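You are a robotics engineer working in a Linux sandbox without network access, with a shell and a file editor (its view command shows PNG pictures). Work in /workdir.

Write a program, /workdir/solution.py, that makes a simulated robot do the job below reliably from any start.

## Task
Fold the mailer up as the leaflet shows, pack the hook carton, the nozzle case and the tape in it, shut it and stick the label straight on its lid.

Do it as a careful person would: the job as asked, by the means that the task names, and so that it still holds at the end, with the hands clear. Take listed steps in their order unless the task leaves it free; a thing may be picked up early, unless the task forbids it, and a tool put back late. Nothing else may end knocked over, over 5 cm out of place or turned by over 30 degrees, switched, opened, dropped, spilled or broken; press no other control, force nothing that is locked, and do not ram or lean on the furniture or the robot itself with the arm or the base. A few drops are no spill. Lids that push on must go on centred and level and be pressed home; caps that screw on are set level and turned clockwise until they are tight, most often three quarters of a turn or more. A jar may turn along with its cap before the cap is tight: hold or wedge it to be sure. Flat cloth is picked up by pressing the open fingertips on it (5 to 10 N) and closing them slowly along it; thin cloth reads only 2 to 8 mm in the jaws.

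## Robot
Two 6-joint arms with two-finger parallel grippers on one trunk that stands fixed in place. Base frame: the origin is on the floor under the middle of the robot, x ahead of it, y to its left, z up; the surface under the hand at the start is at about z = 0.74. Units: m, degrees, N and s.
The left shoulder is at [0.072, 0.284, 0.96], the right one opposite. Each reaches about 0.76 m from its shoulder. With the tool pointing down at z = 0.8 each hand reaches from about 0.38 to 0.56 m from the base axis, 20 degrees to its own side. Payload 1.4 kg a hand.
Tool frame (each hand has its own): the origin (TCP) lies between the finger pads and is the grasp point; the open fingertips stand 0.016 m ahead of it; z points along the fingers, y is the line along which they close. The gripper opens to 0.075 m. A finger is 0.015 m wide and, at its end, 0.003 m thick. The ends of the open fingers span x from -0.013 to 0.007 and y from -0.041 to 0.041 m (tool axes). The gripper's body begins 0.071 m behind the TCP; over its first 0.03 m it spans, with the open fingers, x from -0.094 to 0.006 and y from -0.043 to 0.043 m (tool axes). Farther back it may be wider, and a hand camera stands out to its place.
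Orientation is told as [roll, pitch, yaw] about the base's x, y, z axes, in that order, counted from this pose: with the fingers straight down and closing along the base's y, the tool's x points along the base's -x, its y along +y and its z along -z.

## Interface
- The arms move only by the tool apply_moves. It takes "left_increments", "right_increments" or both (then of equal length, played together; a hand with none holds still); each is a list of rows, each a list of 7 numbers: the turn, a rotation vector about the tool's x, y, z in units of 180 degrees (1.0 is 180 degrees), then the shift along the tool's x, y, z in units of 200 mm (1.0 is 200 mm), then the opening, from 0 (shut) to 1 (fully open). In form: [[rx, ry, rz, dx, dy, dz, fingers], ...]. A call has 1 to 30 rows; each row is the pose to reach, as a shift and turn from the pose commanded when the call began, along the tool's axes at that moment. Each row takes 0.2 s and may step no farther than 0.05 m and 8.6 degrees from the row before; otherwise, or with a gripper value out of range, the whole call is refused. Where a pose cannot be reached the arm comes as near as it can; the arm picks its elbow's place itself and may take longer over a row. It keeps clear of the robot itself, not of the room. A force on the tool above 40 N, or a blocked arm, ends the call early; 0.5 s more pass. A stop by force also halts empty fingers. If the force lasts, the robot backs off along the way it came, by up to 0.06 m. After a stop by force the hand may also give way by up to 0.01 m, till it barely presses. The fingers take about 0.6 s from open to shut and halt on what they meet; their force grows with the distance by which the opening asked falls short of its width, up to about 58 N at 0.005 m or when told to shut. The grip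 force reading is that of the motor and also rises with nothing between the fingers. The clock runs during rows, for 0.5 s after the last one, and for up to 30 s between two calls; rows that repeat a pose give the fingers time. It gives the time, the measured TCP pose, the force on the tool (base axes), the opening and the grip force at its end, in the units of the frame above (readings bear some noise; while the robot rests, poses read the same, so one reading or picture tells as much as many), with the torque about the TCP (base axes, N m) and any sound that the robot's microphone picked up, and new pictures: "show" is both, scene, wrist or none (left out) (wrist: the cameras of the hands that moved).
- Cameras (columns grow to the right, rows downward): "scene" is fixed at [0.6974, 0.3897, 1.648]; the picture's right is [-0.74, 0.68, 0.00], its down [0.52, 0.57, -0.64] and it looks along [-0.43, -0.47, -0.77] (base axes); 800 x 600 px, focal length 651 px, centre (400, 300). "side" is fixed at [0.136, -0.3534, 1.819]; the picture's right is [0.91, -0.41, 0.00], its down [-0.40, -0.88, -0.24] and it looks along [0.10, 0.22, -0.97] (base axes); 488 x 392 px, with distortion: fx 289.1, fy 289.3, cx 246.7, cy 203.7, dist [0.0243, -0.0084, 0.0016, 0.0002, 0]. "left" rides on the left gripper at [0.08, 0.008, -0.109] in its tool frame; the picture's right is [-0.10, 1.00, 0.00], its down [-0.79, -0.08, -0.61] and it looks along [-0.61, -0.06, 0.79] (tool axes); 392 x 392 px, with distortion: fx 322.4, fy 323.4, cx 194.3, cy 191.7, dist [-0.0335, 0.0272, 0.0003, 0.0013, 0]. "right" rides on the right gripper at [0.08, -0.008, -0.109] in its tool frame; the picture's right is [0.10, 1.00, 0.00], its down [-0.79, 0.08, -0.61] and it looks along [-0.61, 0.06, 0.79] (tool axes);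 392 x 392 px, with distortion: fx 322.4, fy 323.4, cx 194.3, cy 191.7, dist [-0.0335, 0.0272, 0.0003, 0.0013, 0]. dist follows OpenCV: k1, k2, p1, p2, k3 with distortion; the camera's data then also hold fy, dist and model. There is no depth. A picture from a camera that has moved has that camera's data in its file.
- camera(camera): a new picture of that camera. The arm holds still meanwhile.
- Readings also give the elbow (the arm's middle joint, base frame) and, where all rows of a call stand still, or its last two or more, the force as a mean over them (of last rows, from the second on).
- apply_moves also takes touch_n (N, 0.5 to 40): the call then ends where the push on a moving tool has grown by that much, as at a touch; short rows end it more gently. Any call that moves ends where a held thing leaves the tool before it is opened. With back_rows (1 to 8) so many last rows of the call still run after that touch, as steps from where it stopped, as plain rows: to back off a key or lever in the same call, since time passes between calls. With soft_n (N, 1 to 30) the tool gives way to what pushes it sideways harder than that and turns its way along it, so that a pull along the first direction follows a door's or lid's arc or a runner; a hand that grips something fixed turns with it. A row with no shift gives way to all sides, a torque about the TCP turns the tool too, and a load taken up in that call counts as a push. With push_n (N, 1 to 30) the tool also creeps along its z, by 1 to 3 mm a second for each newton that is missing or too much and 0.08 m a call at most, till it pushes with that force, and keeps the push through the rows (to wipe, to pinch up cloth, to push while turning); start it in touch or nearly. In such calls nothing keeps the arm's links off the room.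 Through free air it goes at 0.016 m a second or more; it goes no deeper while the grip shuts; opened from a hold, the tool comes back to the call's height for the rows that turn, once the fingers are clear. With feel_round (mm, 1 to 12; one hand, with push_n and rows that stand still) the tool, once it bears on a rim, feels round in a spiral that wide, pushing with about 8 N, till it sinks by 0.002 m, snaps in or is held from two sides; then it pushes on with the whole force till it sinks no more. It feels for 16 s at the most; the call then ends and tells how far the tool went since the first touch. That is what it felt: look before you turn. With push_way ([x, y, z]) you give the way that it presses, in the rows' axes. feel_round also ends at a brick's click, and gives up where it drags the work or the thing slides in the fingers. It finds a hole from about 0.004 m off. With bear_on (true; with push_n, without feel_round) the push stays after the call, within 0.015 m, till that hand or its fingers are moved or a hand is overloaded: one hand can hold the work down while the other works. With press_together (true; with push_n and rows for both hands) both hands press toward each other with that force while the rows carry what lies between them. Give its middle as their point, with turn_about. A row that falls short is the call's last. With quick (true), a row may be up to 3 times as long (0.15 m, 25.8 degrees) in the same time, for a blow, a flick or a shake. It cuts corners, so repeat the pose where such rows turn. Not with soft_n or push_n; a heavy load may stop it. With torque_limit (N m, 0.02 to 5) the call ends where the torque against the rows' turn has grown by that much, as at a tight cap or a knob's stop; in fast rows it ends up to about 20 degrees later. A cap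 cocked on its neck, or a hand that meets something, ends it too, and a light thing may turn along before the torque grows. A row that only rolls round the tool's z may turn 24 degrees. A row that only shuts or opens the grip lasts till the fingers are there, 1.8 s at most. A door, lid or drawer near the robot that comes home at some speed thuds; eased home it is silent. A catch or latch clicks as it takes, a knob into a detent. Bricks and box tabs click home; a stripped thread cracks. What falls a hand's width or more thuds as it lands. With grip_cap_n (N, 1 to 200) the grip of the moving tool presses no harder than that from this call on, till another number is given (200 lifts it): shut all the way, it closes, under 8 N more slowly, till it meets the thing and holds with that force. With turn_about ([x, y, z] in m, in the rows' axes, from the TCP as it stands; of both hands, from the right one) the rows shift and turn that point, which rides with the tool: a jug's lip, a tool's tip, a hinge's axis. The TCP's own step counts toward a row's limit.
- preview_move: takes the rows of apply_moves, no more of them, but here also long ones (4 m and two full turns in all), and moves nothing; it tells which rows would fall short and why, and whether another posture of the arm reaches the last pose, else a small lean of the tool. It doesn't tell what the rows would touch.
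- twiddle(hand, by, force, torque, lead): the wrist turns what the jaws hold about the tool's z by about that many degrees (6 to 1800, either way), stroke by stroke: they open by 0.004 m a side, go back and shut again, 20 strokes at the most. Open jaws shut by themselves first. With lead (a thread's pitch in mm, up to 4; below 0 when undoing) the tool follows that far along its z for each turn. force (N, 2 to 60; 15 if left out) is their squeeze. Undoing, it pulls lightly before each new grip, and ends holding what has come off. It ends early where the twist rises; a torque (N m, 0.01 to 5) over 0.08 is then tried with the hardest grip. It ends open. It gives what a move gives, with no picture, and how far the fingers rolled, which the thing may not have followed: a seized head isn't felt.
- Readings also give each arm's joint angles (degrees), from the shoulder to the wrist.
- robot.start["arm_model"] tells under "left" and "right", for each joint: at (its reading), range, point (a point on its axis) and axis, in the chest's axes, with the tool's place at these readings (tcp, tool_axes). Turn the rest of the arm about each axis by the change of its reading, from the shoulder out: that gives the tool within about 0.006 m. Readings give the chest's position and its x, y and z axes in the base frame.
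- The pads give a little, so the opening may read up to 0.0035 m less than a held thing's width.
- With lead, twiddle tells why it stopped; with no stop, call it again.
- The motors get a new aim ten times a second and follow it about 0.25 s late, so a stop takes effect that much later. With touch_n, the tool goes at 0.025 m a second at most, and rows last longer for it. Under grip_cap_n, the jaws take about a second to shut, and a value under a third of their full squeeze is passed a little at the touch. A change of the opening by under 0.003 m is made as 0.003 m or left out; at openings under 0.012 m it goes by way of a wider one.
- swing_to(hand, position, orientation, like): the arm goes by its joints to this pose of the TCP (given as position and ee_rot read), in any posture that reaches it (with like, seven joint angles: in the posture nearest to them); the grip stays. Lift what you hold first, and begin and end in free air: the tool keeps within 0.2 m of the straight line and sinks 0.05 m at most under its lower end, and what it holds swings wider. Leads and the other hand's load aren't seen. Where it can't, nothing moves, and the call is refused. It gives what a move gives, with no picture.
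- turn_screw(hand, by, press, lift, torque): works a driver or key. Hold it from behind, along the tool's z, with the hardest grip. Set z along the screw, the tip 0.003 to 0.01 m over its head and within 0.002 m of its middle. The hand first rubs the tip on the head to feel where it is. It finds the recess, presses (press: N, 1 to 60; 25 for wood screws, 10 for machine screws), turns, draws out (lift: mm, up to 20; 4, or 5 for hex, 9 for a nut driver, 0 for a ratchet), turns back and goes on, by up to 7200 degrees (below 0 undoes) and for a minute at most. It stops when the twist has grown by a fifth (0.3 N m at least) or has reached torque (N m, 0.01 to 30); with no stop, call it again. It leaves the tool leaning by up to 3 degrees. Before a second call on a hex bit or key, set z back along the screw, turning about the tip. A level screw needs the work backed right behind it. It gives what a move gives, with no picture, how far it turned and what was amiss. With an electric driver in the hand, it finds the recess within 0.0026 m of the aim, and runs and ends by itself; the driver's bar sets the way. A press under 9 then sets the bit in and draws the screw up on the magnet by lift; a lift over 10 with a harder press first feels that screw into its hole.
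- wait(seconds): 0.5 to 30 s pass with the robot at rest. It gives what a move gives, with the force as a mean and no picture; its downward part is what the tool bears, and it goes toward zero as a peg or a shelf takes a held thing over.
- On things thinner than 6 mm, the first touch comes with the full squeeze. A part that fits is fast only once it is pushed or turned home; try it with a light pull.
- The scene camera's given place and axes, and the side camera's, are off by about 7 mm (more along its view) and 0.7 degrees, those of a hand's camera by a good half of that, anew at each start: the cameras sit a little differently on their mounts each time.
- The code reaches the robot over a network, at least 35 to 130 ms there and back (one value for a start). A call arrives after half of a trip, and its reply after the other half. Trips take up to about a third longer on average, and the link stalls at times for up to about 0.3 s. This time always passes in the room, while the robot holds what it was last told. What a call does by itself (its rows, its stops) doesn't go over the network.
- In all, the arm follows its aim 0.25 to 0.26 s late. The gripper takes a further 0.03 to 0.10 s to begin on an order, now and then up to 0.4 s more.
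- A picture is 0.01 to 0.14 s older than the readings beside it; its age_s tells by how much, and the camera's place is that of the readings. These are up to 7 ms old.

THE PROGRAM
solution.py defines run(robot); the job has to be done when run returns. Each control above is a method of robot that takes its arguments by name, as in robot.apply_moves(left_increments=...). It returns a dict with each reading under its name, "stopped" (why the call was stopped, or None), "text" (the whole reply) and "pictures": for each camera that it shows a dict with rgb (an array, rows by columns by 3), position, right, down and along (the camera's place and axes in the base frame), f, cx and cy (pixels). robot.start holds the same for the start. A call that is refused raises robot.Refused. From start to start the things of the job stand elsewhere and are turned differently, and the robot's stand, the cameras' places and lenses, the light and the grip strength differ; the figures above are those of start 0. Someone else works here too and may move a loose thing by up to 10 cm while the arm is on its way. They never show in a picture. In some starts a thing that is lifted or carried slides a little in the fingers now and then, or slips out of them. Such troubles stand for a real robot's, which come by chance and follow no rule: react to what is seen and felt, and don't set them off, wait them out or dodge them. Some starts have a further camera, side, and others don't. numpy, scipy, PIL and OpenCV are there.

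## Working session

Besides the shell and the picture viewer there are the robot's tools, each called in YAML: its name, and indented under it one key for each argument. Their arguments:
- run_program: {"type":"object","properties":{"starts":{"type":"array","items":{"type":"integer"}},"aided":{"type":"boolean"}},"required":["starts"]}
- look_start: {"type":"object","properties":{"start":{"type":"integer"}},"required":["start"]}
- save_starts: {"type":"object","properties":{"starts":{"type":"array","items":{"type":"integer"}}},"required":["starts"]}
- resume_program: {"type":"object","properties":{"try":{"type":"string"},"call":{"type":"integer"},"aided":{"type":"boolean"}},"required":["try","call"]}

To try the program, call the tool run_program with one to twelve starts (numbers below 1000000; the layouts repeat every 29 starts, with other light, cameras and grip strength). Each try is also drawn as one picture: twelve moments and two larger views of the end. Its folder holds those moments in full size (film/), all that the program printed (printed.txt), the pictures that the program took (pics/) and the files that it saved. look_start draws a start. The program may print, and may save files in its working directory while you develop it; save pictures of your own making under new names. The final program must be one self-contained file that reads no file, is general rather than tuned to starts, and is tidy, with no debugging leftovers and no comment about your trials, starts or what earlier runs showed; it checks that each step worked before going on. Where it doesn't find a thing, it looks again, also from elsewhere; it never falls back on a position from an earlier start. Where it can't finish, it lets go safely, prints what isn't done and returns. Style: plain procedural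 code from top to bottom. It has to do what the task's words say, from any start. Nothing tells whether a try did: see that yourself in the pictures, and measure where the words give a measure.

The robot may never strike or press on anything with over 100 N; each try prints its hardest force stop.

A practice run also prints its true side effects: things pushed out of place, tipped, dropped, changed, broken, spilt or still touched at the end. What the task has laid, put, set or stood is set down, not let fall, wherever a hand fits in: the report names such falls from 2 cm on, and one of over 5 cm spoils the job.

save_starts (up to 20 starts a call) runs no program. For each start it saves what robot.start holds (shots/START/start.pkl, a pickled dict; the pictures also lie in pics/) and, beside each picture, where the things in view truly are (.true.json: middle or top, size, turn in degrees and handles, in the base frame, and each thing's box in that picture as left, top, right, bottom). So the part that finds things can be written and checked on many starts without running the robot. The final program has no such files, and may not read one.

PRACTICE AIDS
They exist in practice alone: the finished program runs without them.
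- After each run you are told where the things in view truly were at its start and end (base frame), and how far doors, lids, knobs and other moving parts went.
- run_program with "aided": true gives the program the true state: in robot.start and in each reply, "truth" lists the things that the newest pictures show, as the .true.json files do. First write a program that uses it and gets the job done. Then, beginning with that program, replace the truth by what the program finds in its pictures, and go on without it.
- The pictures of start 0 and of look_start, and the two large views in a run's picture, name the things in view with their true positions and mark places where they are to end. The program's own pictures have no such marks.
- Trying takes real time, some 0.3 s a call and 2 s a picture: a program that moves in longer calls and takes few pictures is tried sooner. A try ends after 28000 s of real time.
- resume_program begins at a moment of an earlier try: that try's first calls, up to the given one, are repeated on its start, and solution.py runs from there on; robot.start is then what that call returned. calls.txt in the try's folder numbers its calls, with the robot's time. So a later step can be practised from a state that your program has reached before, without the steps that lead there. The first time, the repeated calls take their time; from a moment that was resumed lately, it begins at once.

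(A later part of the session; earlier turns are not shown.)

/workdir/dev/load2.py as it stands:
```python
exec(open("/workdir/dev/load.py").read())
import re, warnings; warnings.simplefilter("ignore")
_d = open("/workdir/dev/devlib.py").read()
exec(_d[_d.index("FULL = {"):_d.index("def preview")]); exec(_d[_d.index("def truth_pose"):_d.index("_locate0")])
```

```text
truly, at the end (base frame, m): label middle [0.421, -0.084, 0.806], turned -106.0 degrees; mailer right wall top middle [0.4, -0.155, 0.807], turned to 82.9 degrees (shut 90.0, open 0.0); order tray middle [0.489, -0.391, 0.746], turned -175.0 degrees; mailer right outer wall middle [0.399, -0.158, 0.774], turned to 89.6 degrees (shut 90.0, open 0.0); mailer right inner wall middle [0.401, -0.151, 0.775], turned to 96.4 degrees (shut 90.0, open 0.0); mailer right lid wing middle [0.403, -0.147, 0.78], turned to 89.1 degrees (shut 90.0, open 0.0); mailer lid middle [0.425, -0.068, 0.804], turned to 91.5 degrees (shut 90.0, open 0.0); mailer front wall middle [0.373, -0.053, 0.774], turned to 89.3 degrees (shut 90.0, open 0.0); mailer back wall middle [0.476, -0.083, 0.774], turned to 91.0 degrees (shut 90.0, open 0.0)
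truly, parts that move: mailer front wall turns from 90 (shut) to 0 (open) degrees: 0 at the start, -0.1 to 113.2 on the way, 89.3 at the end; mailer right inner wall turns from 90 (shut) to 0 (open) degrees: 0 at the start, -0.1 to 111 on the way, 96.4 at the end; mailer right wall top turns from 90 (shut) to 0 (open) degrees: 0 at the start, 0 to 98.9 on the way, 82.9 at the end; mailer left front ear turns from 90 (shut) to 0 (open) degrees: -0 at the start, -0 to 141 on the way, 89.5 at the end; mailer right outer wall turns from 90 (shut) to 0 (open) degrees: -0 at the start, -0 to 91 on the way, 89.6 at the end; mailer right front ear turns from 90 (shut) to 0 (open) degrees: -0 at the start, -0 to 140.3 on the way, 89.5 at the end; mailer left outer wall turns from 90 (shut) to 0 (open) degrees: -0 at the start, -0 to 91.7 on the way, 89.6 at the end; mailer right back ear turns from 90 (shut) to 0 (open) degrees: 0 at the start, -13.9 to 135 on the way, 89.5 at the end
The mailer is folded, packed, shut and labelled.

start 237: the program ran to its end; ended at 945 s after 721 calls; force stops 0; side effects: none; picture: runs/172_start237/film.png
truly, at the start (base frame, m): mailer middle [0.355, 0.024, 0.741], turned -77.0 degrees; hook carton middle [0.449, -0.279, 0.752], turned -16.0 degrees; mailer inside top [0.359, 0.025, 0.743], turned -77.0 degrees; nozzle case middle [0.422, -0.354, 0.752], turned -26.0 degrees; tape middle [0.394, -0.429, 0.752], turned 160.0 degrees; label middle [0.369, 0.402, 0.815], turned -99.0 degrees; mailer left outer wall middle [0.326, 0.147, 0.741], turned to -0.0 degrees (shut 90.0, open 0.0); mailer front wall middle [0.271, 0.005, 0.741], turned to 0.0 degrees (shut 90.0, open 0.0); mailer left front ear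 middle [0.246, 0.116, 0.741], turned to -0.0 degrees (shut 90.0, open 0.0); mailer left wall top middle [0.318, 0.182, 0.741], turned to 0.0 degrees (shut 90.0, open 0.0); mailer left back ear middle [0.412, 0.155, 0.741], turned to 0.0 degrees (shut 90.0, open 0.0); mailer back wall middle [0.439, 0.044, 0.741], turned to -0.0 degrees (shut 90.0, open 0.0); mailer left inner wall middle [0.31, 0.216, 0.741], turned to 0.0 degrees (shut 90.0, open 0.0); mailer right front ear middle [0.298, -0.106, 0.741], turned to -0.0 degrees (shut 90.0, open 0.0); mailer right outer wall middle [0.384, -0.098, 0.741], turned to -0.0 degrees (shut 90.0, open 0.0); mailer left lid wing middle [0.498, 0.167, 0.741], turned to 0.0 degrees (shut 90.0, open 0.0)
truly, at the end (base frame, m): label middle [0.41, -0.042, 0.806], turned -107.0 degrees; order tray middle [0.422, -0.354, 0.746], turned -20.0 degrees; mailer right wall top middle [0.392, -0.111, 0.807], turned to 82.8 degrees (shut 90.0, open 0.0); label feeder middle [0.407, 0.397, 0.777], turned -100.0 degrees; mailer right outer wall middle [0.391, -0.114, 0.774], turned to 89.6 degrees (shut 90.0, open 0.0); mailer right inner wall middle [0.393, -0.107, 0.775], turned to 96.6 degrees (shut 90.0, open 0.0); mailer lid middle [0.417, -0.024, 0.804], turned to 91.5 degrees (shut 90.0, open 0.0); mailer front wall middle [0.365, -0.009, 0.774], turned to 89.3 degrees (shut 90.0, open 0.0); mailer back wall middle [0.468, -0.039, 0.774], turned to 91.1 degrees (shut 90.0, open 0.0)
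truly, parts that move: mailer left outer wall turns from 90 (shut) to 0 (open) degrees: -0 at the start, -0 to 93 on the way, 89.6 at the end; mailer front wall turns from 90 (shut) to 0 (open) degrees: 0 at the start, -0.3 to 114.5 on the way, 89.3 at the end; mailer left front ear turns from 90 (shut) to 0 (open) degrees: -0 at the start, -0.5 to 140 on the way, 89.5 at the end; mailer left wall top turns from 90 (shut) to 0 (open) degrees: 0 at the start, 0 to 99.2 on the way, 81.5 at the end; mailer left back ear turns from 90 (shut) to 0 (open) degrees: 0 at the start, 0 to 133.8 on the way, 89.5 at the end; mailer back wall turns from 90 (shut) to 0 (open) degrees: -0 at the start, -0.1 to 138.9 on the way, 91.1 at the end; mailer left inner wall turns from 90 (shut) to 0 (open) degrees: 0 at the start, 0 to 111 on the way, 97.8 at the end; mailer right front ear turns from 90 (shut) to 0 (open) degrees: -0 at the start, -0 to 141 on the way, 89.5 at the end
The mailer is folded, packed, shut and labelled.
```

```bash
cd /workdir && diff -r src src_172 && wc solution.py && grep -n "#dev\|peek(\|rep(" solution.py | head; ls runs/172_start225 runs/172_start225/film; cat runs/172_start225/printed.txt; cat src/i_label.py
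```

```text
  2162  13993 100809 solution.py
runs/172_start225:
calls.txt
film
film.png
pics
printed.txt
solution.py

runs/172_start225/film:
00_0s.png
01_93s.png
02_286s.png
03_433s.png
04_591s.png
05_686s.png
06_794s.png
07_871s.png
08_925s.png
09_958s.png
10_972s.png
11_994s.png
Stopped: the label is not found. Not done: labelling.


# ---------------------------------------------------------------- the label

LABEL_PLACE = -20  # v of the label's middle on the lid, mm


def label_grip(dip, slant, u, v, z, opening=0.0, roll=0.0):
    """Stop for the lower pad, with the jaws over and under the label's near edge.

    The hand slants in from the left, and the plane between its jaws dips toward the label's far edge.
    """
    axes = turn(X, roll) @ turn(Y, dip) @ turn(Z, -slant) @ np.column_stack([-Y, -Z, X])
    return np.array([u, v, z], float), axes, opening, 1


def on_corner(dip, back=0):
    """Place along u and height of the pinch when the label's near strip is bent up by the dip."""
    out, z = polar(dip, 17 + back)
    return -15 - out, z - 1.5


def gape(dip):
    """The jaws' opening for a scoop, and the place along u at which the lower finger goes down past the label's edge."""
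    return np.interp(dip, [35, 55, 65], [26, 42, 56]), np.interp(dip, [35, 65], [-62, -56])


def choose_scoop(place, spare):
    """Dip and slant at which the left hand reaches the label with so many mm to spare, and a stop from which it sees it."""
    choices = []
    for dips, slants in (((35, 45, 30, 55), (20, 25, 30, 15, 10)), ((45, 55, 65), (20, 30, 38, 45))):
        for dip, slant in ((dip, slant) for dip in dips for slant in slants):
            opening, before = gape(dip)
            stops = [label_grip(dip, slant, u, v, FEEDER + z, *jaws) for u, v, z, *jaws in (
                (-60, 15, 60, 40), (before, 44, -8, opening), (-30, 40, 10, 30), (-30, 20, 135, 0, 24))]
            least = min(leeway("left", *at("left", *stop, pose=place)[:2]) for stop in stops)
            choices.append((least - spare, (dip, slant, stops[0])))
    return within_reach(choices, "label")


def find_label(spare):
    """The label's x, y and yaw and its height (mm) as the left hand sees them, and that hand's dip and slant."""
    place = search("label")
    for _ in range(4):
        dip, slant, stop = choose_scoop(place, spare)
        travel({"left": at("left", *stop, pose=place)})
        S.tag = "find label"  #dev
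        view = look("left")
        score, seen = spot(view, "label", place, 0.16, 0.002)
        seen, level, share = fit_label(view, seen, FEEDER) if score > 0.4 else (place, 0, 0)
        print("label %.2f share %.2f level %.1f" % (score, share, level), (seen - place) * [1000, 1000, 1], dip, slant)  #dev
        judge("label", seen)  #dev
        if share < 0.4:
            park("left")
            place = search("label")
        elif (np.abs(seen - place) < [0.015, 0.015, 8]).all():
            return seen, level, dip, slant
        else:
            place = seen
    raise Failed("the label is not seen well enough")


def take_label(spare):
    """Scoop up the label's free left corner, pinch it and peel the label off sideways. Gives the hand's slant."""
    place, level, dip, slant = find_label(spare)

    def stop(u, v, z, opening=0.0, roll=0.0):
        return label_grip(dip, slant, u, v, level + z, opening, roll)

    (opening, before), (u, z) = gape(dip), on_corner(dip)
    under = min(-36, -43.5 + 8 / np.tan(np.radians(dip)))
    trace("left", [stop(before, 44, 30, opening), stop(before, 44, -8, opening)], place, step=0.015)
    trace("left", [stop(under, 40, -8, opening)], place, step=0.008)
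    trace("left", [stop(under, 40, -2, opening), stop(u, 40, z, opening)], place, step=0.005)
    trace("left", [stop(u, 40, z, gap) for gap in (*np.arange(opening - 12, 18, -12), 0)], place, rest=3, grip_cap_n=200)
    lab("shut", "left")  #dev
    way = [stop(*([0, line, 0] + turn(X, roll) @ [u, 40 - line, z]), roll=roll)
           for roll, line in ((8, 28), (16, 25), (24, 15), (24, -10), (24, -50), (24, -270))]
    trace("left", way, place, step=0.005, swing=3)
    lab("off", "left", "scene")  #dev
    return slant


def label_error(held):
    """How far the label lies from its place on the lid (u, v in mm, yaw) as the right hand sees both from above."""
    view, guess = look("right"), last_state()
    state, _ = fit_mailer([view], guess, np.r_[8, 8, 3, 1, 1, 3, np.full(len(HINGES), 0.3)])
    axes = turn(Z, state[5])[:2, :2]
    wanted = np.r_[(state[:2] + axes @ [0.5, LABEL_PLACE]) / 1000, state[5]]
    seen, _, share = fit_label(view, wanted, LID + state[2] + 1, held)
    error = np.r_[(seen - wanted)[:2] @ axes * 1000, seen[2] - wanted[2]]
    print("label error", error, "share %.2f" % share, (state - guess)[:6])  #dev
    lab("   ")  #dev
    return error if share > 0.4 else None


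def lay_label(slant):
    """Rest the label's far edge on the lid and slide it straight, pin that edge and draw the lower finger out.

    Laid flat it would stick at once. Tells whether there was a label in the hand.
    """
    def stop(u, v, z, opening=0.0):
        return label_grip(30, slant, u, v, LID + 8 + z, opening)

    (u, z), (out, up) = on_corner(30), on_corner(30, 40)
    origin, axes = frame_of(S.pose)
    place = np.r_[(origin + axes @ [-0.001, LABEL_PLACE / 1000, 0])[:2], S.pose[2]]
    travel({"left": at("left", *stop(u, 40, 80), pose=place), "right": at("right", *VIEWPOINTS["lid"])})
    trace("left", [stop(u, 40, z)], place, step=0.008)
    S.tag = "laid"  #dev
    for attempt in range(5):
        error = label_error(held=True)
        if error is None and not attempt:
            trace("left", [stop(u, 40, 80)], place)
            return False
        if error is None or (np.abs(error) < [1.5, 3, 1.2]).all():
            break
        place = place - np.r_[axes[:2, :2] @ error[:2] / 1000, error[2]]
        trace("left", [stop(u, 40, z)], place, step=0.004, swing=2)
    pin = stance(0, 10, 22)
    travel({"right": at("right", (32, 50, 110), pin, 0)})
    trace("right", [((32, 40, LID + 8), pin)], step=0.012)
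    trace("right", [((32, 40, LID - 2), pin)], step=0.004)
    bear_down(12, "right")
    rep("pinned", "right")  #dev
    lab("pinned", "scene")  #dev
    trace("left", [stop(u, 40, z - 5, 12)], place, rest=3)
    trace("left", [stop(out, 40, up - 7, 12)], place, step=0.005)
    lab("free", "scene")  #dev
    trace("left", [stop(out, 80, 70, 12)], place)
    park("left")
    return True


def press_label():
    """Dab the label down all over, from its far edge to its near one; wiping would drag the box along."""
    axes, depth = stance(0, 10, 10), LID - lag("right")[2]
    way = [((32, 40, LID + 12), axes)]
    for u, columns in ((32, 1), (0, -1), (-30, 1)):
        for v in (60, 40, 20, 0, -20)[::columns]:
            way += [((u, v, z), axes) for z in (LID + 8, depth, depth, depth, LID + 8)]
    trace("right", way, step=0.02)
    trace("right", [((-40, 60, LID + 70), axes)])


def label():
    for spare in (0, 7, 14):
        park(*HANDS)
        if lay_label(take_label(spare)):
            break
    else:
        raise Failed("the label is not caught")
    press_label()
    locate("right", viewpoint="lid")
    error = label_error(held=False)
    park("right")
    if error is None or abs(error[2]) > 5:
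        raise Failed("the label does not lie straight on the lid")
```

View /workdir/runs/172_start225/film.png

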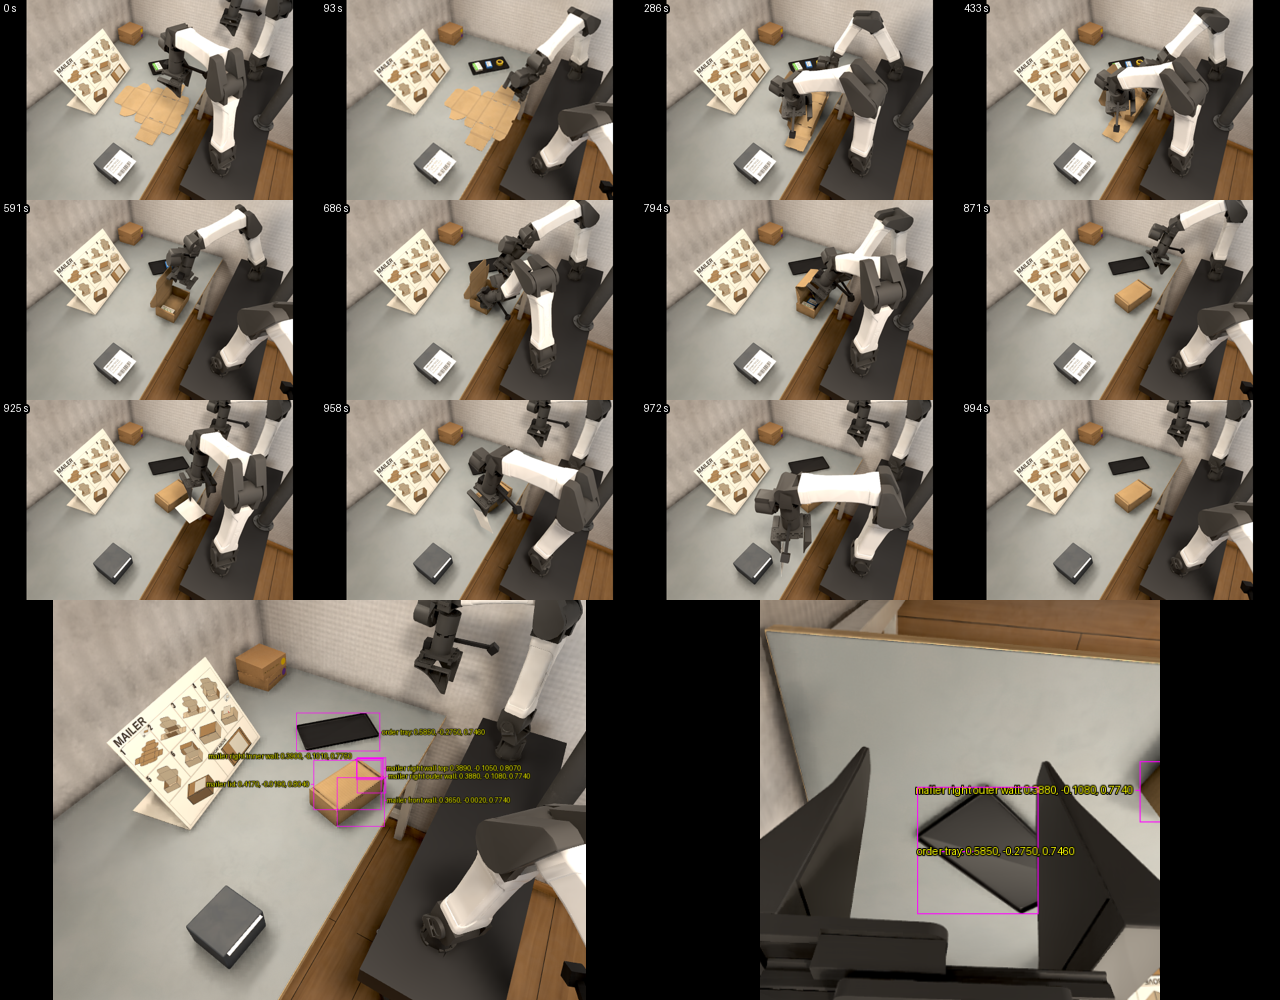

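View /workdir/runs/172_start226/film.png

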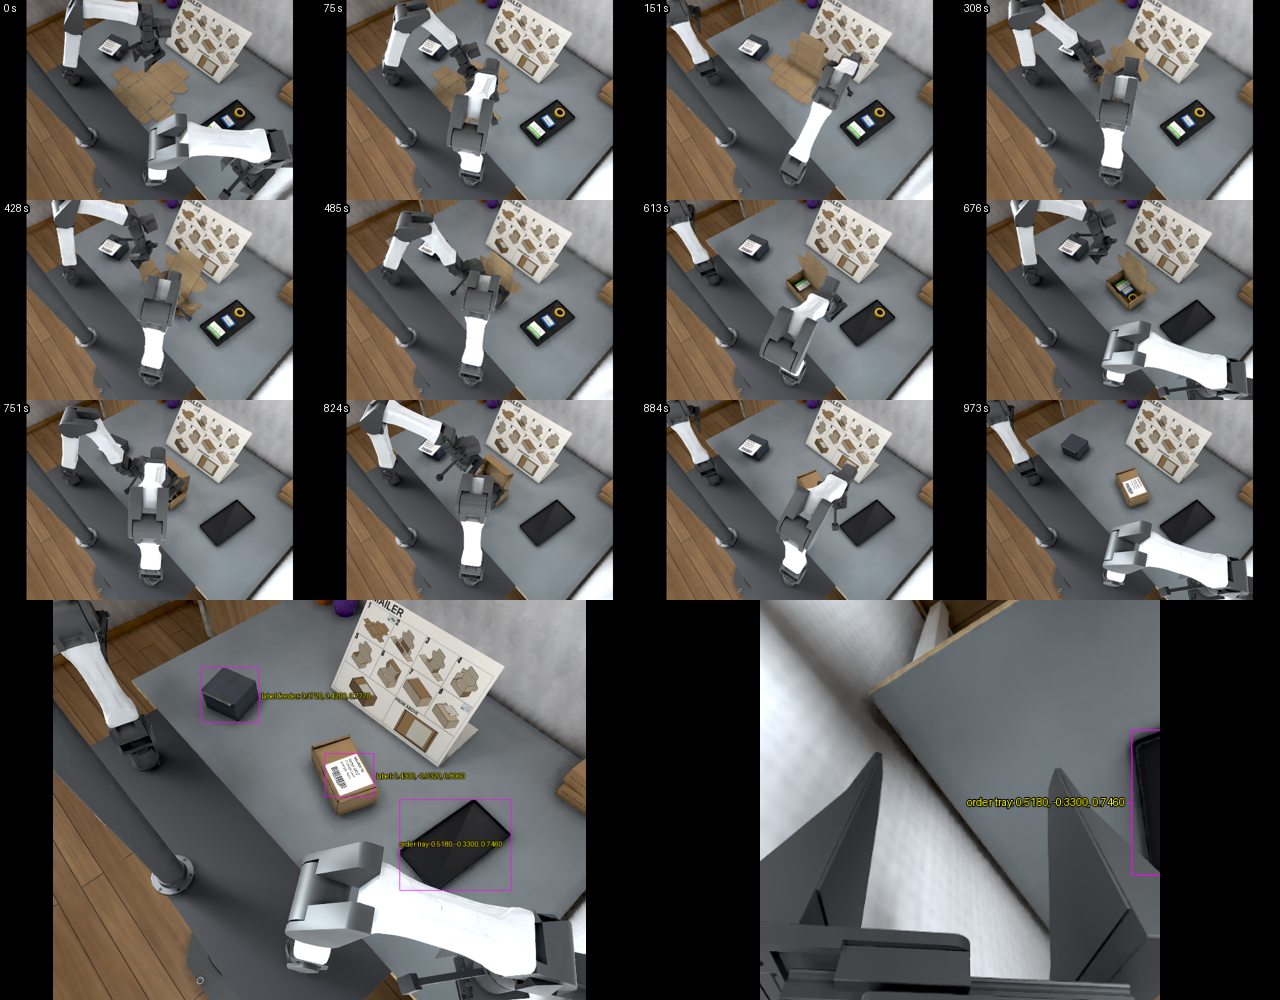

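```bash
cd /workdir && ls runs/172_start225/pics | grep png | tail -22; tail -45 runs/172_start225/calls.txt | cut -c1-220; echo; grep -n -i "stop\|force" runs/172_start226/calls.txt | cut -c1-260 | head -30; grep -n -i "stop\|force" runs/172_start225/calls.txt | cut -c1-260 | head; grep -n -i "stop\|force" runs/172_start229/calls.txt | cut -c1-260 | head
```

```text
729_side.png
731_left.png
732_scene.png
733_side.png
735_left.png
736_scene.png
737_side.png
739_left.png
740_scene.png
741_side.png
743_left.png
744_scene.png
745_side.png
747_left.png
748_scene.png
749_side.png
751_left.png
752_scene.png
753_side.png
755_left.png
756_scene.png
757_side.png
688 952.8 s camera
689 952.9 s camera
690 954.7 s apply_moves
691 954.8 s camera
692 954.9 s camera
693 955.0 s camera
694 957.5 s apply_moves
695 957.6 s camera
696 957.7 s camera
697 957.8 s camera
698 960.4 s apply_moves
699 960.5 s camera
700 960.6 s camera
701 960.7 s camera
702 963.2 s apply_moves
703 963.3 s camera
704 963.4 s camera
705 963.6 s camera
706 966.1 s apply_moves
707 966.2 s camera
708 966.3 s camera
709 966.4 s camera
710 969.0 s apply_moves
711 969.1 s camera
712 969.1 s camera
713 969.3 s camera
714 971.9 s apply_moves
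715 971.9 s camera
716 972.0 s camera
717 972.1 s camera
718 977.1 s apply_moves
719 977.2 s camera
720 977.3 s camera
721 977.4 s camera
722 978.6 s apply_moves
723 979.8 s apply_moves
724 980.8 s apply_moves
725 981.6 s apply_moves
726 984.6 s apply_moves
727 988.4 s apply_moves
728 989.2 s apply_moves
729 990.4 s apply_moves
730 991.4 s apply_moves
731 992.2 s apply_moves
732 993.6 s apply_moves
```

```bash
cd /workdir && grep -n "def fit_label" -A62 src/*.py | cut -d- -f3- | cut -c1-170; cat src/z_run.py
```

```text
src/d_spot.py:86:def fit_label(view, pose, height, held=False):
    """Put the label's edges on those in the picture; of a held label, which slopes, only its far part.

    Gives its x, y and yaw, the height of its far edge (mm) and the share of the edges that was found.
    """
    marks = np.array([(u, 50 * s, 0, 0, s, 0) for u in np.arange(-9 if held else -42, 44, 3) for s in (1, -1)] +
                     [(u, v, 0, np.sign(u), 0, 0) for u in (-45.5, 45.5)[held:] for v in range(-46, 47, 3)])
    white = cv2.GaussianBlur(np.float32(view.rgb).min(-1), (0, 0), 0.7)
    white[robot_mask(view)] = np.nan
    guess, x = np.r_[pose[:2] * 1000, height + TABLE * 1000, pose[2]], np.zeros(5)

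    def pixels(x, out, aside=0):
        points = marks[:, None, :3] + out[..., None] * marks[:, None, 3:] + aside * np.cross(marks[:, None, 3:], Z)
        points[..., 2] = held * (10 + x[4]) * (45.5 - points[..., 0]) / 100
        return project(view.camera, (points @ turn(Z, guess[3] + x[3]).T + guess[:3] + x[:3]) / 1000)

    for span in (30, 16, 8, 4, 3)[not held:]:
        offsets = np.arange(-span - 1, span + 6.01, 0.5)
        line = cv2.remap(white, np.float32(pixels(x, offsets)), None, cv2.INTER_LINEAR, borderValue=np.nan)
        drop = np.nan_to_num(line[:, :-14] - np.max([line[:, 4:-10], line[:, 9:-5], line[:, 14:]], 0))
        shift, strength = peak(drop / np.nanmax(np.append(line, 1)), offsets[2:-12])
        use = strength > 0.15
        if use.sum() < 15:
            return pose, height, 0
        found = pixels(x, shift[:, None])
        along = pixels(x, shift[:, None], 1) - found
        across = along[..., ::-1] * [1, -1] / np.linalg.norm(along, axis=-1, keepdims=True)

        def misses(x):
            return ((pixels(x, np.zeros(1)) - found) * across).sum((1, 2))[use]

        firm = 0.002 * span ** 2
        x = robust_steps(misses, x, np.diag([0.002, 0.002, firm * (1 + 20 * held), 0.01, firm / 2]), span / 4)[0]
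    state = guess + x[:4]
    S.slope = x[4]  #dev
    return np.r_[state[:2] / 1000, state[3]], state[2] - TABLE * 1000, (np.abs(misses(x)) < 1).sum() / len(marks)


# ---------------------------------------------------------------- the job

def withdraw():
    """Let go of whatever the hands hold and take them clear."""
    for hand in HANDS:
        try:
            let_go(hand, min(75, S.last[hand + "_opening"] * 1000 + 20), 50)
            p, R = aim(hand)
            go(hand, np.r_[p[:2], max(p[2], TABLE + 0.16)], R)
            park(hand)
        except S.robot.Refused:
            print("The %s hand could not be taken clear." % hand)


def run(robot):
    steps = [(find_mailer, "finding the mailer"), (raise_walls, "raising the front and back wall"),
             (prepare_sides, "folding the ears in"), (lock_sides, "locking the side walls"), (pack, "packing"),
             (crease_lid, "folding the flap and the wings"), (close, "shutting the lid"), (label, "labelling")]
    begin(robot)
    for index, (step, _) in enumerate(steps):
        try:
            step()
        except (Failed, robot.Refused) as reason:
            withdraw()
            print("Stopped: %s. Not done: %s." % (reason, ", ".join(name for _, name in steps[index:])))
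            return
    print("The mailer is folded, packed, shut and labelled.")
```

```bash
cd /workdir && ls runs/172_start225/pics | grep png | awk -F_ '$1>660 && $1<705' | tr '\n' ' '; sed -n 655,682p runs/172_start225/calls.txt; cat dev/mont.py; cat dev/replay.py
```

```text
671_scene.png 672_side.png 673_left.png 674_right.png 676_scene.png 677_side.png 680_left.png 689_right.png 693_scene.png 694_side.png 697_left.png 698_scene.png 699_side.png 701_left.png 702_scene.png 703_side.png 655 907.4 s apply_moves
656 911.2 s apply_moves
657 911.3 s camera
658 911.4 s camera
659 915.5 s apply_moves
660 916.9 s apply_moves
661 916.9 s camera
662 917.0 s camera
663 917.1 s camera
664 918.9 s apply_moves
665 919.0 s camera
666 919.1 s camera
667 919.2 s camera
668 921.7 s apply_moves
669 921.8 s camera
670 921.9 s camera
671 922.0 s camera
672 924.6 s apply_moves
673 924.7 s camera
674 924.8 s camera
675 924.9 s camera
676 927.5 s apply_moves
677 931.2 s apply_moves
678 935.1 s apply_moves
679 939.0 s apply_moves
680 939.1 s camera
681 943.2 s apply_moves
682 947.0 s apply_moves
import sys, cv2, numpy as np, json
run = "/workdir/runs/" + sys.argv[1] + "/pics/"
c = np.array(eval(sys.argv[2])); size = int(sys.argv[3]); cols = int(sys.argv[4])
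ims = []
for n in sys.argv[5:]:
    im = cv2.imread(run + n + ".png")
    if "scene" in n or "side" in n:
        j = json.load(open(run + "000_" + n.split("_")[1] + ".json"))
        d = c - j["position"]; z = d @ j["along"]; f = j.get("f", j.get("fx"))
        q = (j["cx"] + f * (d @ j["right"]) / z, j["cy"] + f * (d @ j["down"]) / z); r = f * 0.17 / z
        M = np.array([[size / 2 / r, 0, size / 2 - q[0] * size / 2 / r], [0, size / 2 / r, size / 2 - q[1] * size / 2 / r]])
        im = cv2.warpAffine(im, M, (size, size), flags=cv2.INTER_CUBIC)
    else:
        im = cv2.resize(im[::-1, ::-1], (size, size), interpolation=cv2.INTER_CUBIC)
    im = np.ascontiguousarray(im); cv2.putText(im, n, (3, 14), 0, 0.5, (0, 0, 255), 1); ims.append(im)
while len(ims) % cols and len(ims) > cols: ims.append(ims[0] * 0)
cv2.imwrite("/workdir/v/a.png", np.vstack([np.hstack(ims[i:i + cols]) for i in range(0, len(ims), cols)]))
exec(open("/workdir/dev/load2.py").read())
def setup(ck):
    vars(S).update(pickle.load(open("/workdir/runs/" + ck, "rb")))
    S.fixed = {k: Camera(*v) for k, v in S.fixed.items()}; S.mount = {k: Camera(*v) for k, v in S.mount.items()}
def views_at(run, n, ops):
    d = "/workdir/runs/%s/pics/" % run; names = [*S.fixed, *HANDS]; read = {}
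    for h in HANDS:
        k = n + names.index(h)
        c = camera_of(json.load(open(d + "%03d_%s.json" % (k, h)))); R = c.R @ S.mount[h].R.T; read[h] = (c.p - R @ S.mount[h].p, R)
    hands = {h: (*true_pose(h, *read[h]), o / 1000) for h, o in zip(HANDS, ops)}
    return [View(nm, hand_camera(nm, read[nm]) if nm in HANDS else S.fixed[nm], balanced(cv2.imread(d + "%03d_%s.png" % (n + i, nm))[..., ::-1]), hands) for i, nm in enumerate(names)]
def overlay(views, state, size=400):
    ims = []
    for v in views:
        c = np.r_[state[:2] / 1000, 0.82]; q = project(v.camera, c); r = v.camera.focal[0] * 0.18 / np.linalg.norm(c - v.camera.p)
        if v.name in HANDS: q, r = np.array([196, 196.]), -196
        k = size / 2 / r; M = np.array([[k, 0, size / 2 - q[0] * k], [0, k, size / 2 - q[1] * k]])
        im = np.uint8(np.clip(v.rgb[..., ::-1], 0, 255)).copy(); im[robot_mask(v)] //= 2
        im = cv2.warpAffine(im, M, (size, size), flags=cv2.INTER_CUBIC)
        e = seen_edges(v.camera, panels_at(state), np.arange(len(MARK_AT)))
        for p, f in zip(e.pixels, e.free): cv2.circle(im, np.int32(M @ [*p, 1]).tolist(), 1, (0, 0, 255) if f else (255, 0, 0), -1)
        ims.append(im)
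    return np.hstack(ims)
```

```bash
cd /workdir && python3 dev/mont.py 172_start225 "(0.42,-0.02,0.8)" 560 2 680_left 689_right 693_scene 697_left; cp runs/172_start225/film/08_925s.png v/b.png; grep -n "" runs/172_start225/calls.txt | sed -n 640,662p; ls runs/172_start226/pics | grep png | tail -12 | tr '\n' ' '
```

```text
640:640 874.1 s camera
641:641 874.2 s camera
642:642 878.3 s apply_moves
643:643 881.9 s apply_moves
644:644 882.0 s camera
645:645 884.2 s apply_moves
646:646 885.6 s apply_moves
647:647 887.2 s apply_moves
648:648 888.5 s apply_moves
649:649 895.2 s apply_moves
650:650 896.8 s apply_moves
651:651 899.9 s apply_moves
652:652 902.3 s apply_moves
653:653 902.4 s camera
654:654 903.8 s apply_moves
655:655 907.4 s apply_moves
656:656 911.2 s apply_moves
657:657 911.3 s camera
658:658 911.4 s camera
659:659 915.5 s apply_moves
660:660 916.9 s apply_moves
661:661 916.9 s camera
662:662 917.0 s camera
663_side.png 666_left.png 676_right.png 678_right.png 680_right.png 682_right.png 684_right.png 700_scene.png 701_side.png 702_left.png 703_right.png 704_right.png 
```

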